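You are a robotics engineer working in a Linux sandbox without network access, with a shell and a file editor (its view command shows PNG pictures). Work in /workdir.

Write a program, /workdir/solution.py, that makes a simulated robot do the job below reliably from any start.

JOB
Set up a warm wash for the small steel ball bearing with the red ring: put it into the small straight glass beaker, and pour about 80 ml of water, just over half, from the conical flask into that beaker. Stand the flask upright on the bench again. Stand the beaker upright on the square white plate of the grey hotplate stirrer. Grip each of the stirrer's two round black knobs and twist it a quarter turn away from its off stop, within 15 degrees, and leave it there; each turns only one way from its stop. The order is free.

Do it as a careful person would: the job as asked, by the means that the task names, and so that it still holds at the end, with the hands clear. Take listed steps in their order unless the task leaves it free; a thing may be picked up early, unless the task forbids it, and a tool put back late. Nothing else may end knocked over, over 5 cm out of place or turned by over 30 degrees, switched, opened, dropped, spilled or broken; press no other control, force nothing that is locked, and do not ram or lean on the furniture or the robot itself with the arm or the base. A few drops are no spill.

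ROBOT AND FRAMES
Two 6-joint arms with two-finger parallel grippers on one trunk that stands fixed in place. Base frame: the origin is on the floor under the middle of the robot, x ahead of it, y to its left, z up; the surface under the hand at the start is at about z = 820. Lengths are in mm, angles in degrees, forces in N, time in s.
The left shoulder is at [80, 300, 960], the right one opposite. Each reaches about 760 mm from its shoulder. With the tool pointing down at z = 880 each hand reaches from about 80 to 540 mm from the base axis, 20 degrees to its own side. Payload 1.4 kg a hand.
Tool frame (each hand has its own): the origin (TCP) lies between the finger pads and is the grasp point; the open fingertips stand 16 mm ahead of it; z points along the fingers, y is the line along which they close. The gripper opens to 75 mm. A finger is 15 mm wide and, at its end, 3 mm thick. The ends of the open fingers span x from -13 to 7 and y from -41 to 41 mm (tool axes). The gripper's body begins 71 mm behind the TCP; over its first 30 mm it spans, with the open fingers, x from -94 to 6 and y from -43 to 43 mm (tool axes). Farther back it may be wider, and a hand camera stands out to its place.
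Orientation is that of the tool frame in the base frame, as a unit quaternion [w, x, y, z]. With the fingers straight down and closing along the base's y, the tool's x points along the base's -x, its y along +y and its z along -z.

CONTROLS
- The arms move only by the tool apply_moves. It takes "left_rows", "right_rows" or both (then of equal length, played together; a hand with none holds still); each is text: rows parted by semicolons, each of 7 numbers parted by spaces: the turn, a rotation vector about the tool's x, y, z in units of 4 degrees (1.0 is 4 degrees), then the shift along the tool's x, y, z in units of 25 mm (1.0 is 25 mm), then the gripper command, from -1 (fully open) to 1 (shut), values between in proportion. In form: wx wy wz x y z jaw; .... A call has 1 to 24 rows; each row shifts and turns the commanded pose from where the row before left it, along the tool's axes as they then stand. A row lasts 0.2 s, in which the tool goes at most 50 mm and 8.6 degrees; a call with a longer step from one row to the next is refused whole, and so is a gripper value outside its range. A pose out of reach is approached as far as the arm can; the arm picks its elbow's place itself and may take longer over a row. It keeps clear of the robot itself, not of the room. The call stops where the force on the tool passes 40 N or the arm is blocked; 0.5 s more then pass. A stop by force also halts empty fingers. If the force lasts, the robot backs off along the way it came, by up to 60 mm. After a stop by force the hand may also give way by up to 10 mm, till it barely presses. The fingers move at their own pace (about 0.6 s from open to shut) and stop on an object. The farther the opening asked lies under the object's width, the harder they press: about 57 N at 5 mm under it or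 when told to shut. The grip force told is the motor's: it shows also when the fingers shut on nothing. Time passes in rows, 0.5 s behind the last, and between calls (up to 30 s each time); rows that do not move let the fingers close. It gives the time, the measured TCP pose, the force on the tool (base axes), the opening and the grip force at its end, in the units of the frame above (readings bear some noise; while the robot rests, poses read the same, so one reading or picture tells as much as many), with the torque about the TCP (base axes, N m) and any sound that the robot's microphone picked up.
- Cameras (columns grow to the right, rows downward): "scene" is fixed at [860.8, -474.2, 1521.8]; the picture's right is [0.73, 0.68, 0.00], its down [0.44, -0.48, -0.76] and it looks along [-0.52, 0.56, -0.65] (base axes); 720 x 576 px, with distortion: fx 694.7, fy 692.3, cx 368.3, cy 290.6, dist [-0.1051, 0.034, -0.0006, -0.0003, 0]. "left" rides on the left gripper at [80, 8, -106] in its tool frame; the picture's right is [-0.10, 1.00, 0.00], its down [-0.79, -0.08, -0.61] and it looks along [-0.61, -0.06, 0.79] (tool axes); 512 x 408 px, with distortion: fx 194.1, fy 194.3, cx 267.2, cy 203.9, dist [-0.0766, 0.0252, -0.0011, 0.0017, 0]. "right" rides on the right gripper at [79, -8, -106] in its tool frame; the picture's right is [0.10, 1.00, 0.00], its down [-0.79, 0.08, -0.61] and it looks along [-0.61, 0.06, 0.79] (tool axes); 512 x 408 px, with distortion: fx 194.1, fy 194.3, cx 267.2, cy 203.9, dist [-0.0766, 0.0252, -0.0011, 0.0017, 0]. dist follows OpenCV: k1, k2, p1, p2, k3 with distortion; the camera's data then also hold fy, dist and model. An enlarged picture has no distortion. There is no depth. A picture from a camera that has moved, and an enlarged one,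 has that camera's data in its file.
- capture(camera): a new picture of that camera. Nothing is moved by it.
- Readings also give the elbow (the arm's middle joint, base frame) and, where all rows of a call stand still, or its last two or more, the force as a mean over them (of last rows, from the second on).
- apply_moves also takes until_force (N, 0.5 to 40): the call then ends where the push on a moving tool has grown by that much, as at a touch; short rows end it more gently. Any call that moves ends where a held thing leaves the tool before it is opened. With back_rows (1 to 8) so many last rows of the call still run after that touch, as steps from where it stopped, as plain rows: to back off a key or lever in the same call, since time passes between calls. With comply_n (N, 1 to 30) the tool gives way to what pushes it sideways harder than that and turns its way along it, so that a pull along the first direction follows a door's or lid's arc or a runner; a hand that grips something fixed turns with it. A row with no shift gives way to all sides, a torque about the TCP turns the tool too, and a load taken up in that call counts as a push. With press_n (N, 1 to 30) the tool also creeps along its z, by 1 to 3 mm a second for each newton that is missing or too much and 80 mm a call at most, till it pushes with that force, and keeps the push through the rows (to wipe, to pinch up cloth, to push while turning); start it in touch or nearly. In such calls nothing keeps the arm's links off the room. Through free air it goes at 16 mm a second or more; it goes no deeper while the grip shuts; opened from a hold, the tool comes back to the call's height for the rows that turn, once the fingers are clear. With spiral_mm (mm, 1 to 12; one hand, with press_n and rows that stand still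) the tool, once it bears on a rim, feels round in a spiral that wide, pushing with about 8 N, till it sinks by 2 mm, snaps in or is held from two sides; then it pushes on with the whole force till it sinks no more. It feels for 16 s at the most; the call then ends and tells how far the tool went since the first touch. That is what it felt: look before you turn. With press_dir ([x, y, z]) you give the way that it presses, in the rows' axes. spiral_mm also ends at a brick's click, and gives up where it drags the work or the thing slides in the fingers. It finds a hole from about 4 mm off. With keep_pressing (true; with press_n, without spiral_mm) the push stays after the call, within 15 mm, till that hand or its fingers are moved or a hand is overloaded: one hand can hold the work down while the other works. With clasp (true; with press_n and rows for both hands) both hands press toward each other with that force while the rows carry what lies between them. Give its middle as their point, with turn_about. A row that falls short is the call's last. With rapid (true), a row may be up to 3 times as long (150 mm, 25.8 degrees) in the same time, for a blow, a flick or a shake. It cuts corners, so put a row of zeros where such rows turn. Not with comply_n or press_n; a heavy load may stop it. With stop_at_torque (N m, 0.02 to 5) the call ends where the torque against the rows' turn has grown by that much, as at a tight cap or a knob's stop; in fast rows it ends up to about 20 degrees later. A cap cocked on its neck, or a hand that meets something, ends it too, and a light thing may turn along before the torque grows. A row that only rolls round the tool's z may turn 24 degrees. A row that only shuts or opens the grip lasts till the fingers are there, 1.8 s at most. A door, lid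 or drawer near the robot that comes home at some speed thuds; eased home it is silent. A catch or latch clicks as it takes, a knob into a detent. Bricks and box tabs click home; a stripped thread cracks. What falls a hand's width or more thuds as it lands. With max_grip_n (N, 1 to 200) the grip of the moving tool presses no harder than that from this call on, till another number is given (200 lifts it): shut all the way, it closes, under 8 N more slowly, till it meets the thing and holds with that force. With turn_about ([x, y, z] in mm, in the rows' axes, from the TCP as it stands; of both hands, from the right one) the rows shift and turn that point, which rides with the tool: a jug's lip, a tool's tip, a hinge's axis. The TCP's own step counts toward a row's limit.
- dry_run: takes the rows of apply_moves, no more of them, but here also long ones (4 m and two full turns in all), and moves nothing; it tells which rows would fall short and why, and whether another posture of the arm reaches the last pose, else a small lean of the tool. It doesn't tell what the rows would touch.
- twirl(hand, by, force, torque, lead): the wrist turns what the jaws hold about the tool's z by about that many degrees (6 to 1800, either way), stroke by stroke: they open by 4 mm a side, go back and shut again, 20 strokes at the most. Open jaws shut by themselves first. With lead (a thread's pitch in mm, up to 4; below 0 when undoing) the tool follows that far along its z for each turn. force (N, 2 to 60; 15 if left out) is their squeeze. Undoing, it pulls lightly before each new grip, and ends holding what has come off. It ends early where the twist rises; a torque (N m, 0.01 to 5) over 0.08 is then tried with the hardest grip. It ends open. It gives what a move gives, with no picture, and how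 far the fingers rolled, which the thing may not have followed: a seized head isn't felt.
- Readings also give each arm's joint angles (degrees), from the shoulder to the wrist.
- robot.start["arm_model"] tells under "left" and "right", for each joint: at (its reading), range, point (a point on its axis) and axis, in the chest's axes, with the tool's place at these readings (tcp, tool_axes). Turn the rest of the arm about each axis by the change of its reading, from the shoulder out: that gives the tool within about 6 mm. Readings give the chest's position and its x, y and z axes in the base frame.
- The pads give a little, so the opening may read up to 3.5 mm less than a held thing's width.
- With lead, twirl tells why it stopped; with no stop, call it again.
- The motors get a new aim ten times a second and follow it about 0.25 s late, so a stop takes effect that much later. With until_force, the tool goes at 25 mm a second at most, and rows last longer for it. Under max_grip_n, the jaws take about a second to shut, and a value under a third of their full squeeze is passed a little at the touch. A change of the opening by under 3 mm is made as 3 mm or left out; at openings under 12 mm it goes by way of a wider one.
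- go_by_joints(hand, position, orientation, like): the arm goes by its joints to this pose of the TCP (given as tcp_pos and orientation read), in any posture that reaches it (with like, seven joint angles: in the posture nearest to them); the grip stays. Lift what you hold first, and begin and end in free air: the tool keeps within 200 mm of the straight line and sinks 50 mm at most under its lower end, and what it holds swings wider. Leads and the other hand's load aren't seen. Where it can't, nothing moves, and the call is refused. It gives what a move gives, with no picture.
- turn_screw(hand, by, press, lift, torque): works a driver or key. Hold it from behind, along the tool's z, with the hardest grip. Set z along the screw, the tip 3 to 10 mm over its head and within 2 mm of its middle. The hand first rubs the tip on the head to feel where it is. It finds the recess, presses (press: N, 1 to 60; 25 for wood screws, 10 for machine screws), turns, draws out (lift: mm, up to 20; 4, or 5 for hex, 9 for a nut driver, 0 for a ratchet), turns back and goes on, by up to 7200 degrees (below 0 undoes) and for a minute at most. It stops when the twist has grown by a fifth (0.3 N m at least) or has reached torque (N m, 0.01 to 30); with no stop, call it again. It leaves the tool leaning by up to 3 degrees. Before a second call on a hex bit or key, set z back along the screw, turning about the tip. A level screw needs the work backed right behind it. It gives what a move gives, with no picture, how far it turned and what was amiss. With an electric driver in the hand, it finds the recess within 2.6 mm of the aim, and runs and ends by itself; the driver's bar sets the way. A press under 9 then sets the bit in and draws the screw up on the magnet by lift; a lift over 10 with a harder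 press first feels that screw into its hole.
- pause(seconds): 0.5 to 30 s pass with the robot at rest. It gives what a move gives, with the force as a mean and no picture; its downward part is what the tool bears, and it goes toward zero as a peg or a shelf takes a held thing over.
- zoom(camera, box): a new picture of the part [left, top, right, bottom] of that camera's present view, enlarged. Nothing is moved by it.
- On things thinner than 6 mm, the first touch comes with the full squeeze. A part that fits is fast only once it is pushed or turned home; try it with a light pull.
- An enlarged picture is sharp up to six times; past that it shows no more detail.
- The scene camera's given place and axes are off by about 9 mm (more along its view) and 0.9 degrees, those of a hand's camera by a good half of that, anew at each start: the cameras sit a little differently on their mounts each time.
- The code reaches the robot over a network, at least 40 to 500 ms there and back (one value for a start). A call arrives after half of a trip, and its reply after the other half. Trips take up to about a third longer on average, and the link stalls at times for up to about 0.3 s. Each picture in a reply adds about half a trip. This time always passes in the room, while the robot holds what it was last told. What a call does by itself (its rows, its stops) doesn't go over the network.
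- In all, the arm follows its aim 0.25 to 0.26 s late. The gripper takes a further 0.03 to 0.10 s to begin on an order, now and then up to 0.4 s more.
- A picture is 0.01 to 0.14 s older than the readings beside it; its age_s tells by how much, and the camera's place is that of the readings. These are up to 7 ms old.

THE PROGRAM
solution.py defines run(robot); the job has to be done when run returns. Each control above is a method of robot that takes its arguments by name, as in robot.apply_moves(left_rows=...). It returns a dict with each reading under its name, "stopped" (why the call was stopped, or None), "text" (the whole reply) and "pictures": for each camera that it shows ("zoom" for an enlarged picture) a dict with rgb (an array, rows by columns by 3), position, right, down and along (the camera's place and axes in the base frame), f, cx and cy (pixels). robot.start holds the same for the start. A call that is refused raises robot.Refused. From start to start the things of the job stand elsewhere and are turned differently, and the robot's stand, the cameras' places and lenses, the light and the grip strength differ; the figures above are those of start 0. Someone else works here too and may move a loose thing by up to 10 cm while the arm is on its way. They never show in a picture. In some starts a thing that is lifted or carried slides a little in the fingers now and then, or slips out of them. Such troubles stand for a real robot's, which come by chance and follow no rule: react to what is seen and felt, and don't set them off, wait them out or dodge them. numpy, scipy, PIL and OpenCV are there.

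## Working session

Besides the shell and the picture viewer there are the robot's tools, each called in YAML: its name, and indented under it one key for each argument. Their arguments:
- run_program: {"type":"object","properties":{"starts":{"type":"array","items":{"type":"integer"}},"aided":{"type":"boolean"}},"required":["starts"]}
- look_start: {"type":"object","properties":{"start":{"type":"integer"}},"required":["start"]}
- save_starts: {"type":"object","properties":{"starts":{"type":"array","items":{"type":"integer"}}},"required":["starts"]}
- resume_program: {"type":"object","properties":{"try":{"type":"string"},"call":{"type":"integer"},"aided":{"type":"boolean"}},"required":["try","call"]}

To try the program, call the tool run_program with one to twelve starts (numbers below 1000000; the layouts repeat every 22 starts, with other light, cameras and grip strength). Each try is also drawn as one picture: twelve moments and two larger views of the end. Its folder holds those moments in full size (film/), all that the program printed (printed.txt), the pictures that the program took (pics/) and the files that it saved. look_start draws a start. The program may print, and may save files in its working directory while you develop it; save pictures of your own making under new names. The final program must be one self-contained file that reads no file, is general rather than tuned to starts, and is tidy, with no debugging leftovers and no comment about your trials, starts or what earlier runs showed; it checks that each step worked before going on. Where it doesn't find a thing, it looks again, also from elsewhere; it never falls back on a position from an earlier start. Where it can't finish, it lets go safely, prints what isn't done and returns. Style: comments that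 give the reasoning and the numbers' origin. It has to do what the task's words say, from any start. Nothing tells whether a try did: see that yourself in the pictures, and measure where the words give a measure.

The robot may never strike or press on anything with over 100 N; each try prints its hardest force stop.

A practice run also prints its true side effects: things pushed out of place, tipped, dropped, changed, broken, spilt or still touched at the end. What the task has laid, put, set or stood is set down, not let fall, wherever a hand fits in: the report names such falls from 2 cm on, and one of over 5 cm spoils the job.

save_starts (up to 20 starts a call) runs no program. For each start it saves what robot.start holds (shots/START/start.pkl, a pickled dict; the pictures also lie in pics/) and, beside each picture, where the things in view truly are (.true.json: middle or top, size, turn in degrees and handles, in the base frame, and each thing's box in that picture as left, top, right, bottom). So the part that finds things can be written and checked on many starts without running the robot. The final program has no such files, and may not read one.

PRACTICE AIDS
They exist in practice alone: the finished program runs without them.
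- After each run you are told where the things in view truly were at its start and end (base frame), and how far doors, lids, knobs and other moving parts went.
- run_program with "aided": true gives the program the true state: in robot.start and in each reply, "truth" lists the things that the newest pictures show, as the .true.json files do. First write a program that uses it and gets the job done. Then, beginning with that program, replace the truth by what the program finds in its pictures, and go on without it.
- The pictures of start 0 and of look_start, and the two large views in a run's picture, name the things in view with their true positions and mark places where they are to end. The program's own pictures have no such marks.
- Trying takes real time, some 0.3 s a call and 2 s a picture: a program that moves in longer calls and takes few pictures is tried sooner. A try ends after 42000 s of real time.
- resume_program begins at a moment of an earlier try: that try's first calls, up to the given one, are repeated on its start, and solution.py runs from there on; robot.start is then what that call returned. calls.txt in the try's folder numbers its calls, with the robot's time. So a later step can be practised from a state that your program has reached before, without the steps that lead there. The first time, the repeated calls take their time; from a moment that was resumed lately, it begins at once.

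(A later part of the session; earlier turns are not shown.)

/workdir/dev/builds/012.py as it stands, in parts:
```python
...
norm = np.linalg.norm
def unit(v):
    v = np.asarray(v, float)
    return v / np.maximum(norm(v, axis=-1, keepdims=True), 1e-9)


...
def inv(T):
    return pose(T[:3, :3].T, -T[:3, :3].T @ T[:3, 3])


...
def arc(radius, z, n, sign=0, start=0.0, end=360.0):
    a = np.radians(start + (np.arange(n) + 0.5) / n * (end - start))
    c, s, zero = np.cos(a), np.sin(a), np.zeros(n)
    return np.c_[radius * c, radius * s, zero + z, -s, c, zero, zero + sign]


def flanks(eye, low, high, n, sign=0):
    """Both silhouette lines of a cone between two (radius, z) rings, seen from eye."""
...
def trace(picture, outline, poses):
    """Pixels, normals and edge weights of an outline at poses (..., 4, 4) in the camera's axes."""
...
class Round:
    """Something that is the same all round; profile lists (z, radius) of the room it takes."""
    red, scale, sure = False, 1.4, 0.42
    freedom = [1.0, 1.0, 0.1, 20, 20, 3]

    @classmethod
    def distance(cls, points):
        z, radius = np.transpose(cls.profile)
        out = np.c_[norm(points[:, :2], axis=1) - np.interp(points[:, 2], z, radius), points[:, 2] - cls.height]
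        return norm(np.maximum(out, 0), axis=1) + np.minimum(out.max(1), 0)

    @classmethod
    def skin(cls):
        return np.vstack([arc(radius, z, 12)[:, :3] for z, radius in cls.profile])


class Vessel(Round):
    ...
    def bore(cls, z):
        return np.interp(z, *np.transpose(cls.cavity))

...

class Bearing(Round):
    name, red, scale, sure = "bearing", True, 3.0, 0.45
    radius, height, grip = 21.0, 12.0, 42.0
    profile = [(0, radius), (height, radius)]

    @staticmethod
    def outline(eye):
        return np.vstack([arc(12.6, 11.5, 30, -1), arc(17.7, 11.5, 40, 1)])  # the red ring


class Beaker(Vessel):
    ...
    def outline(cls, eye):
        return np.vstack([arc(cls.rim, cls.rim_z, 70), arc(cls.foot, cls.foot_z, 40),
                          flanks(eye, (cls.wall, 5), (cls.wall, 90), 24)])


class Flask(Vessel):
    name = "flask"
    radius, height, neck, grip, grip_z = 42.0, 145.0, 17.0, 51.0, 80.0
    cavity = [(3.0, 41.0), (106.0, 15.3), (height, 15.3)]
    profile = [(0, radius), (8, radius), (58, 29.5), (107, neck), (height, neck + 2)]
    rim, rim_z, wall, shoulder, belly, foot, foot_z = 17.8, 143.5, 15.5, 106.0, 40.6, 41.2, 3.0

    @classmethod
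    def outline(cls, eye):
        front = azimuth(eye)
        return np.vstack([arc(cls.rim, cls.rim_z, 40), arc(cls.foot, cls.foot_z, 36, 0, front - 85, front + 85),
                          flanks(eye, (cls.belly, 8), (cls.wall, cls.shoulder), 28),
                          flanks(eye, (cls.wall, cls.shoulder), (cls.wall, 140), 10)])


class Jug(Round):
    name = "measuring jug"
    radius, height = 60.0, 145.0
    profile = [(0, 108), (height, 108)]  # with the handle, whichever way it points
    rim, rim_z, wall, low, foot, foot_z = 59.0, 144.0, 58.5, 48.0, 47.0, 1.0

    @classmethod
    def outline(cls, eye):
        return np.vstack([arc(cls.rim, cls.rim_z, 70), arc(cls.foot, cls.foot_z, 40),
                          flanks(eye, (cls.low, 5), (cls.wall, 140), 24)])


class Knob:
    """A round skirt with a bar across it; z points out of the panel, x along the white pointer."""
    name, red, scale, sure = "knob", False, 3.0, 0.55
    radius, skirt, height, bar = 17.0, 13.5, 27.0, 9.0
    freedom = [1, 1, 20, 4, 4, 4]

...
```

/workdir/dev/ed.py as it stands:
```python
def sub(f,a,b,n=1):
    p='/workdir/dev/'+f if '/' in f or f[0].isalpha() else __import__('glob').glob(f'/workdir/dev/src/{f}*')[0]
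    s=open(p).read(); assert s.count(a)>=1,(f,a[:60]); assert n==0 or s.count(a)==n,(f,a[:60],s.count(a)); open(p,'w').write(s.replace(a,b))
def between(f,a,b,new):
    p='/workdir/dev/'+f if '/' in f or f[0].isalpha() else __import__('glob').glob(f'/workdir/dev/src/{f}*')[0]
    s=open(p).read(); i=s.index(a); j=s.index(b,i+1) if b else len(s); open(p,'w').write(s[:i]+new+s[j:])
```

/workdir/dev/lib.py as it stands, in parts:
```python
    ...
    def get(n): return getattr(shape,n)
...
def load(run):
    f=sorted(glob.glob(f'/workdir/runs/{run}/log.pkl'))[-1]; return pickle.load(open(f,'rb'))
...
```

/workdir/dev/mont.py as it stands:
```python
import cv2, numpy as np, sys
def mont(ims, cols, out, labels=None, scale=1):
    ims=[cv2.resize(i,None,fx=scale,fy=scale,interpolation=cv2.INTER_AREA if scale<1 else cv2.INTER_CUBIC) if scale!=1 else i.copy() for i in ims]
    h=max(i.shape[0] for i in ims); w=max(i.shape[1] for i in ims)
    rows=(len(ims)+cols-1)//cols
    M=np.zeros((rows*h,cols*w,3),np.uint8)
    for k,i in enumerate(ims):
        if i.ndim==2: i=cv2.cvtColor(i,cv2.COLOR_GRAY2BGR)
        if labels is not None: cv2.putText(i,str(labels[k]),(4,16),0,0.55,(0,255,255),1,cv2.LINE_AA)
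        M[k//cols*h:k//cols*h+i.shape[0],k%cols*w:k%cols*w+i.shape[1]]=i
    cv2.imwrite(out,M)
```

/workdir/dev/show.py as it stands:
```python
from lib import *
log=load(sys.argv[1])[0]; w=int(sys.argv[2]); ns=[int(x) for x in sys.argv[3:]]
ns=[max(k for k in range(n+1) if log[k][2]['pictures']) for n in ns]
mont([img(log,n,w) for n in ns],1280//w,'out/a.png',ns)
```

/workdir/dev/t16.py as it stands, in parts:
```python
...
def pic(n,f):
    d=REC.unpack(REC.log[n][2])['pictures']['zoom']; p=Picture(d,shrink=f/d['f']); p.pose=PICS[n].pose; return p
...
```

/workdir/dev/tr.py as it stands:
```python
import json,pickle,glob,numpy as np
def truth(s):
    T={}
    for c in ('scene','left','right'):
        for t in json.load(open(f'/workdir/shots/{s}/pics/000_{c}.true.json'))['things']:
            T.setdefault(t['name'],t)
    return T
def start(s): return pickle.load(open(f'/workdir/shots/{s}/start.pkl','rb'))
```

View /workdir/dev/out/a.png

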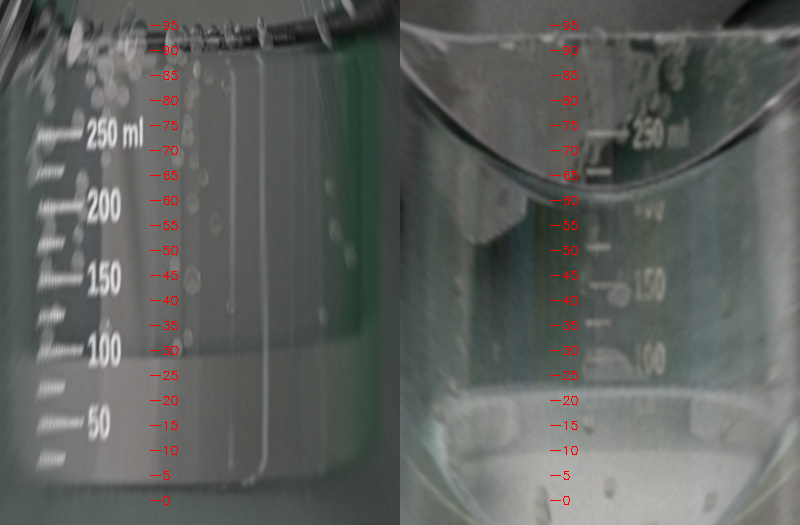

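```bash
cd /workdir/dev && cat >> t16.py <<'E'
ims=[]
for n,m in zip((99,100,101),LOOK[-1]):
    p=pic(n,1e9); T=m.T; im=p.rgb[...,::-1].copy(); eye=inv(T)[:3,3]; print(n,np.degrees(np.arcsin(unit(eye)[2])),norm(eye),im.shape)
    im=np.clip((im.astype(float)-40)*1.6,0,255).astype(np.uint8)
    for u in trace(p,Beaker.outline(eye)[::2],T)[0]: cv2.circle(im,tuple(u.astype(int).tolist()),1,(0,0,255),-1)
    for u in trace(p,arc(33.4,26.7,24),T)[0]: cv2.circle(im,tuple(u.astype(int).tolist()),2,(0,255,255),-1)
    uv=trace(p,Beaker.outline(eye),T)[0]; a,b=np.maximum(uv.min(0).astype(int)-15,0),uv.max(0).astype(int)+15; im=im[a[1]:b[1],a[0]:b[0]]
    if n>99: im=im[::-1,::-1]
    ims.append(cv2.resize(im,(420,600)))
mont(ims,3,'out/a.png')
E
python3 t16.py | tail -3
```

```text
99 64.70378636136199 913.9157307968399 (579, 720, 3)
100 34.07841448333686 419.0507617354107 (410, 512, 3)
101 21.999632897860632 640.595910474742 (410, 512, 3)
```

View /workdir/dev/out/a.png

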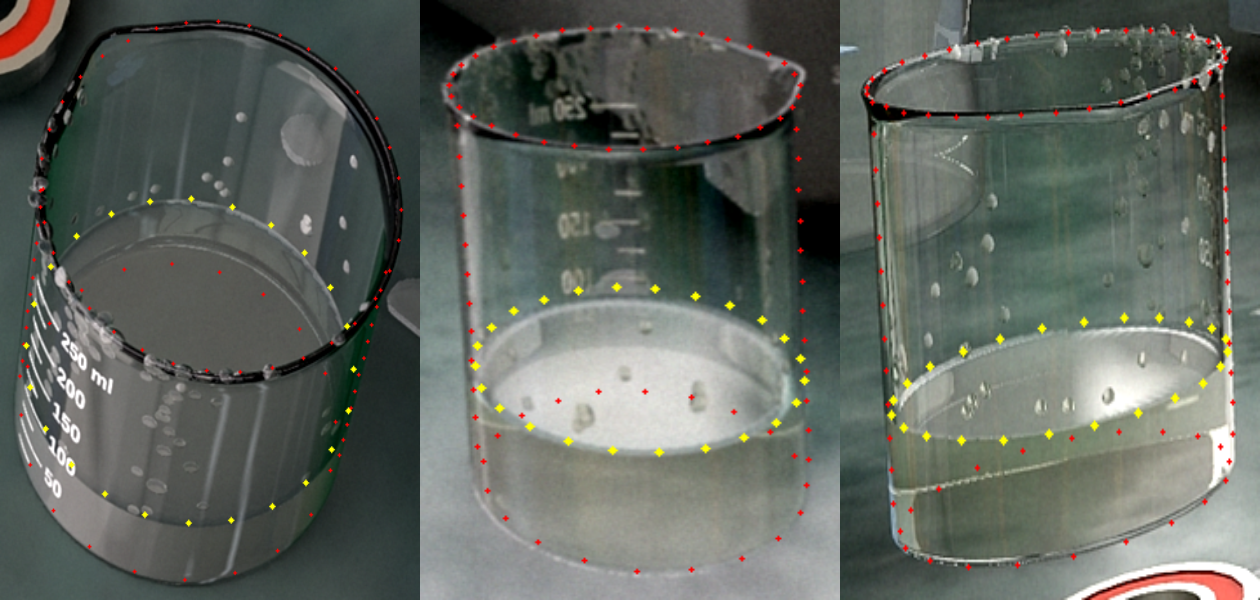

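```bash
cd /workdir/dev
python3 show.py 011_start9 426 118 123 136 138 140 147 173 174 175; python3 - <<'E'
from lib import *
log=load('011_start9')[0]
for n in range(120,129):
    t={x['name']:x for x in log[n][2].get('truth') or []}; print(n,log[n][0],t.get('bearing',{}).get('centre'),t.get('water beaker',{}).get('centre'))
E
```

```text
120 apply_moves [441.0, 86.0, 826.0] [482.0, 172.0, 867.0]
121 apply_moves [439.0, 84.0, 845.0] [482.0, 172.0, 867.0]
122 apply_moves [476.0, 171.0, 933.0] [482.0, 172.0, 867.0]
123 zoom [476.0, 171.0, 933.0] [482.0, 172.0, 867.0]
124 apply_moves [482.0, 177.0, 923.0] [482.0, 172.0, 867.0]
125 apply_moves [483.0, 179.0, 924.0] [482.0, 172.0, 867.0]
126 apply_moves [483.0, 177.0, 902.0] [481.0, 172.0, 867.0]
127 apply_moves [480.0, 174.0, 830.0] [481.0, 173.0, 867.0]
128 apply_moves [480.0, 174.0, 830.0] [481.0, 173.0, 867.0]
```

View /workdir/dev/out/a.png

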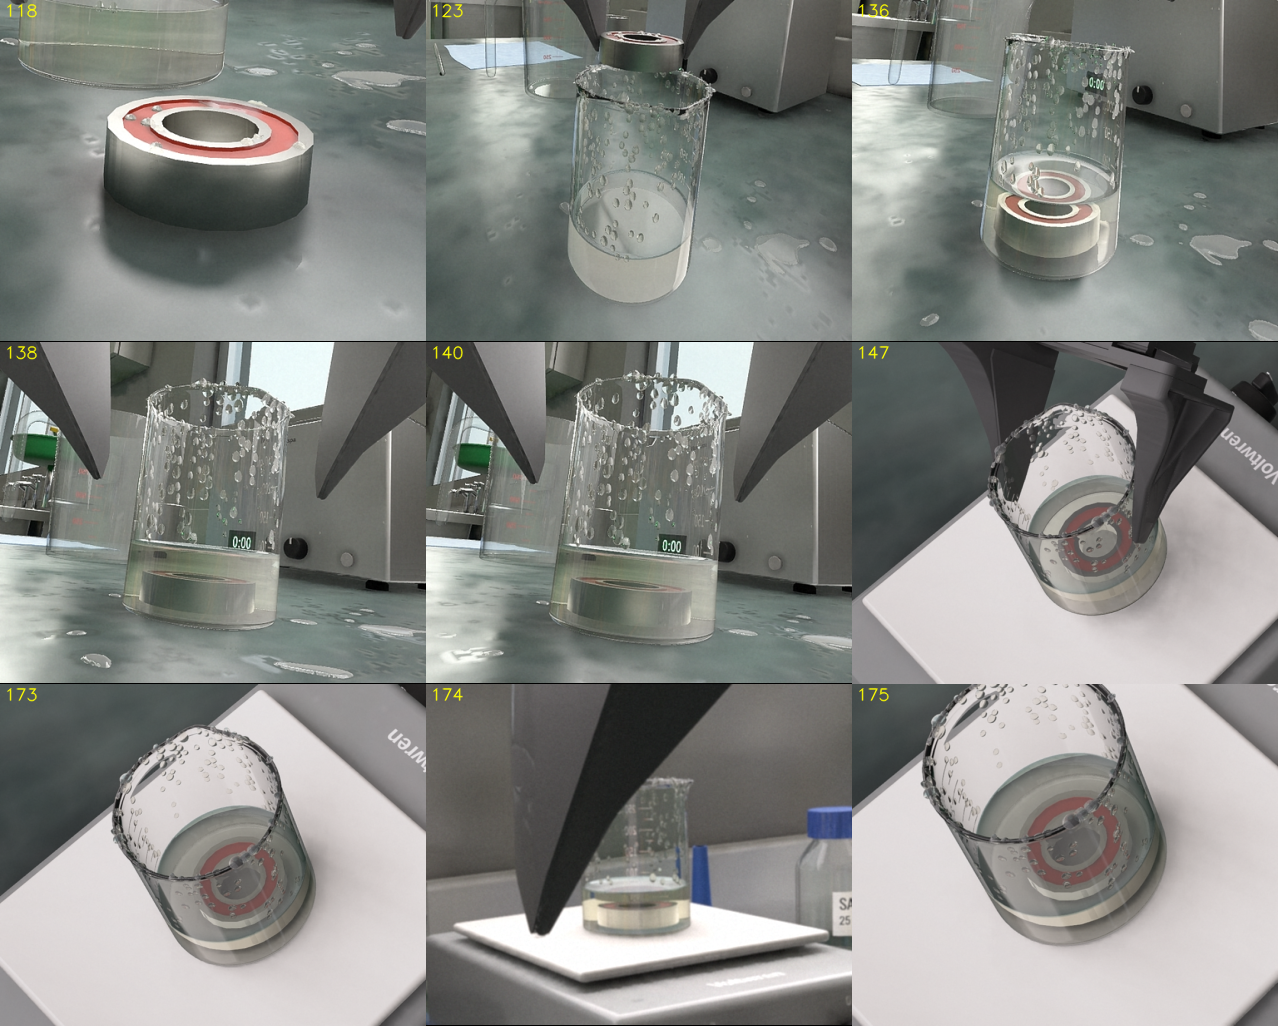

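```bash
cd /workdir/dev && python3 - <<'E'
from ed import *
between('30','''    @classmethod
    def volume(cls, level, tilt=0.0):''','class Bearing(Round)','''    @classmethod
    def volume(cls, level):
        """The ml that it holds up to that height."""
        floor = cls.cavity[0][0]
        return np.pi * np.mean(cls.bore(np.linspace(floor, level, 50)) ** 2) * (level - floor) / 1000


''')
sub('30','''                          flanks(eye, (cls.wall, cls.shoulder), (cls.wall, 140), 10)])
''','''                          flanks(eye, (cls.wall, cls.shoulder), (cls.wall, 140), 10)])

    @classmethod
    def head(cls, water, tilt):
        """By how many mm so many ml stand above the sill of the tilted flask."""
        z, heads = np.arange(cls.cavity[0][0] + 0.5, cls.height), np.arange(-10.0, 25.0)
        radius, cos, sin = cls.bore(z), np.cos(np.radians(tilt)), np.sin(np.radians(tilt))
        surfaces = (z * cos - radius * sin).max() + heads[:, None]
        chord = np.clip((z * cos - surfaces) / sin / radius, -1, 1)
        volumes = (radius ** 2 * (np.arccos(chord) - chord * np.sqrt(1 - chord ** 2))).sum(1) / 1000
        return np.interp(water, volumes, heads)

    @classmethod
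    def outflow(cls, water, tilts):
        """The ml that run out while it is held at each of the tilts for one row of 0.2 s."""
        left = water
        for tilt in tilts:
            left -= 0.2 * cls.weir * max(cls.head(left, tilt) - cls.film, 0) ** 2
        return water - left
''')
sub('30',"    cavity = [(3.0, 41.0)","    weir, film = 0.5, 1.5\n    cavity = [(3.0, 41.0)")
E
cat > t17.py <<'E'
from lib import *
ts=np.arange(103,127,.2); kt=[103,103.9,105.2,106.3,107.7,108.8,110.2,111.2,112.5,113.6,114.9,116,117.2,126.8,127]; ka=[78,78,80,80,82,82,84,84,86,86,88,88,90,90,88]
tl=np.interp(ts,kt,ka); obs=[(110.5,8),(112.8,27.5),(115.2,43),(117.5,62),(120.4,70),(123.2,78),(126.1,80)]
for w,f in ((.5,1.5),(.3,1),(.35,1.2),(.4,1.3),(.5,1.7),(.25,.8)):
    Flask.weir,Flask.film=w,f
    st=lambda a,b:np.interp(np.arange(1,25),[0,11,19,24],[a,b,b,a-4])
    print(w,f,np.array([Flask.outflow(150,tl[ts<t]) for t,v in obs]).round(),'| 011',np.array([Flask.outflow(150,np.repeat([83,86,86.5,88][:k],28)) for k in (1,2,3,4)]).round(),'| stroke',np.array([Flask.outflow(150,st(76,b)) for b in (90,91,92,93,94)]).round())
print([v for t,v in obs])
E
python3 t17.py; cat tr.py; cat t15.py
```

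```text
0.5 1.5 [ 9. 24. 44. 64. 77. 81. 83.] | 011 [12. 41. 49. 62.] | stroke [65. 71. 76. 81. 87.]
0.3 1 [ 8. 21. 39. 59. 74. 79. 83.] | 011 [12. 39. 48. 62.] | stroke [57. 63. 68. 73. 78.]
0.35 1.2 [ 8. 22. 40. 61. 75. 80. 83.] | 011 [12. 39. 48. 62.] | stroke [60. 65. 70. 75. 81.]
0.4 1.3 [ 8. 23. 42. 62. 76. 80. 83.] | 011 [12. 40. 49. 62.] | stroke [62. 67. 73. 78. 83.]
0.5 1.7 [ 8. 23. 42. 63. 75. 80. 82.] | 011 [11. 39. 47. 61.] | stroke [64. 70. 75. 80. 85.]
0.25 0.8 [ 7. 20. 38. 57. 72. 79. 82.] | 011 [12. 38. 48. 61.] | stroke [54. 59. 64. 69. 74.]
[8, 27.5, 43, 62, 70, 78, 80]
import json,pickle,glob,numpy as np
def truth(s):
    T={}
    for c in ('scene','left','right'):
        for t in json.load(open(f'/workdir/shots/{s}/pics/000_{c}.true.json'))['things']:
            T.setdefault(t['name'],t)
    return T
def start(s): return pickle.load(open(f'/workdir/shots/{s}/start.pkl','rb'))
from sim import *
for n in range(22):
    job=mkjob(layout(n)); o=f'{n:2d} {job.eyes.spot(Beaker)[:2]}'
    arm=job.arms['right']
    for pitch in (8,16,25):
        g=max(job.grasps(Flask,arm,pitch),key=lambda o:o[0]); k=job.eyes.spot(Beaker); b=azimuth(k-arm_base('right'))
        ps=list(job.pours(arm,inv(job.grasp(Flask,0,pitch)[0]),k)); o+=f' | g{g[0]:4.0f} '
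        for a in (90,70,50,-70):
            p=max(x for x in ps if x[2]==a); o+=f' {p[0]:3.0f}/{p[1]-b:3.0f}/{p[3]}' if p[0]>-99 else '     -     '
    print(o,flush=True)
```

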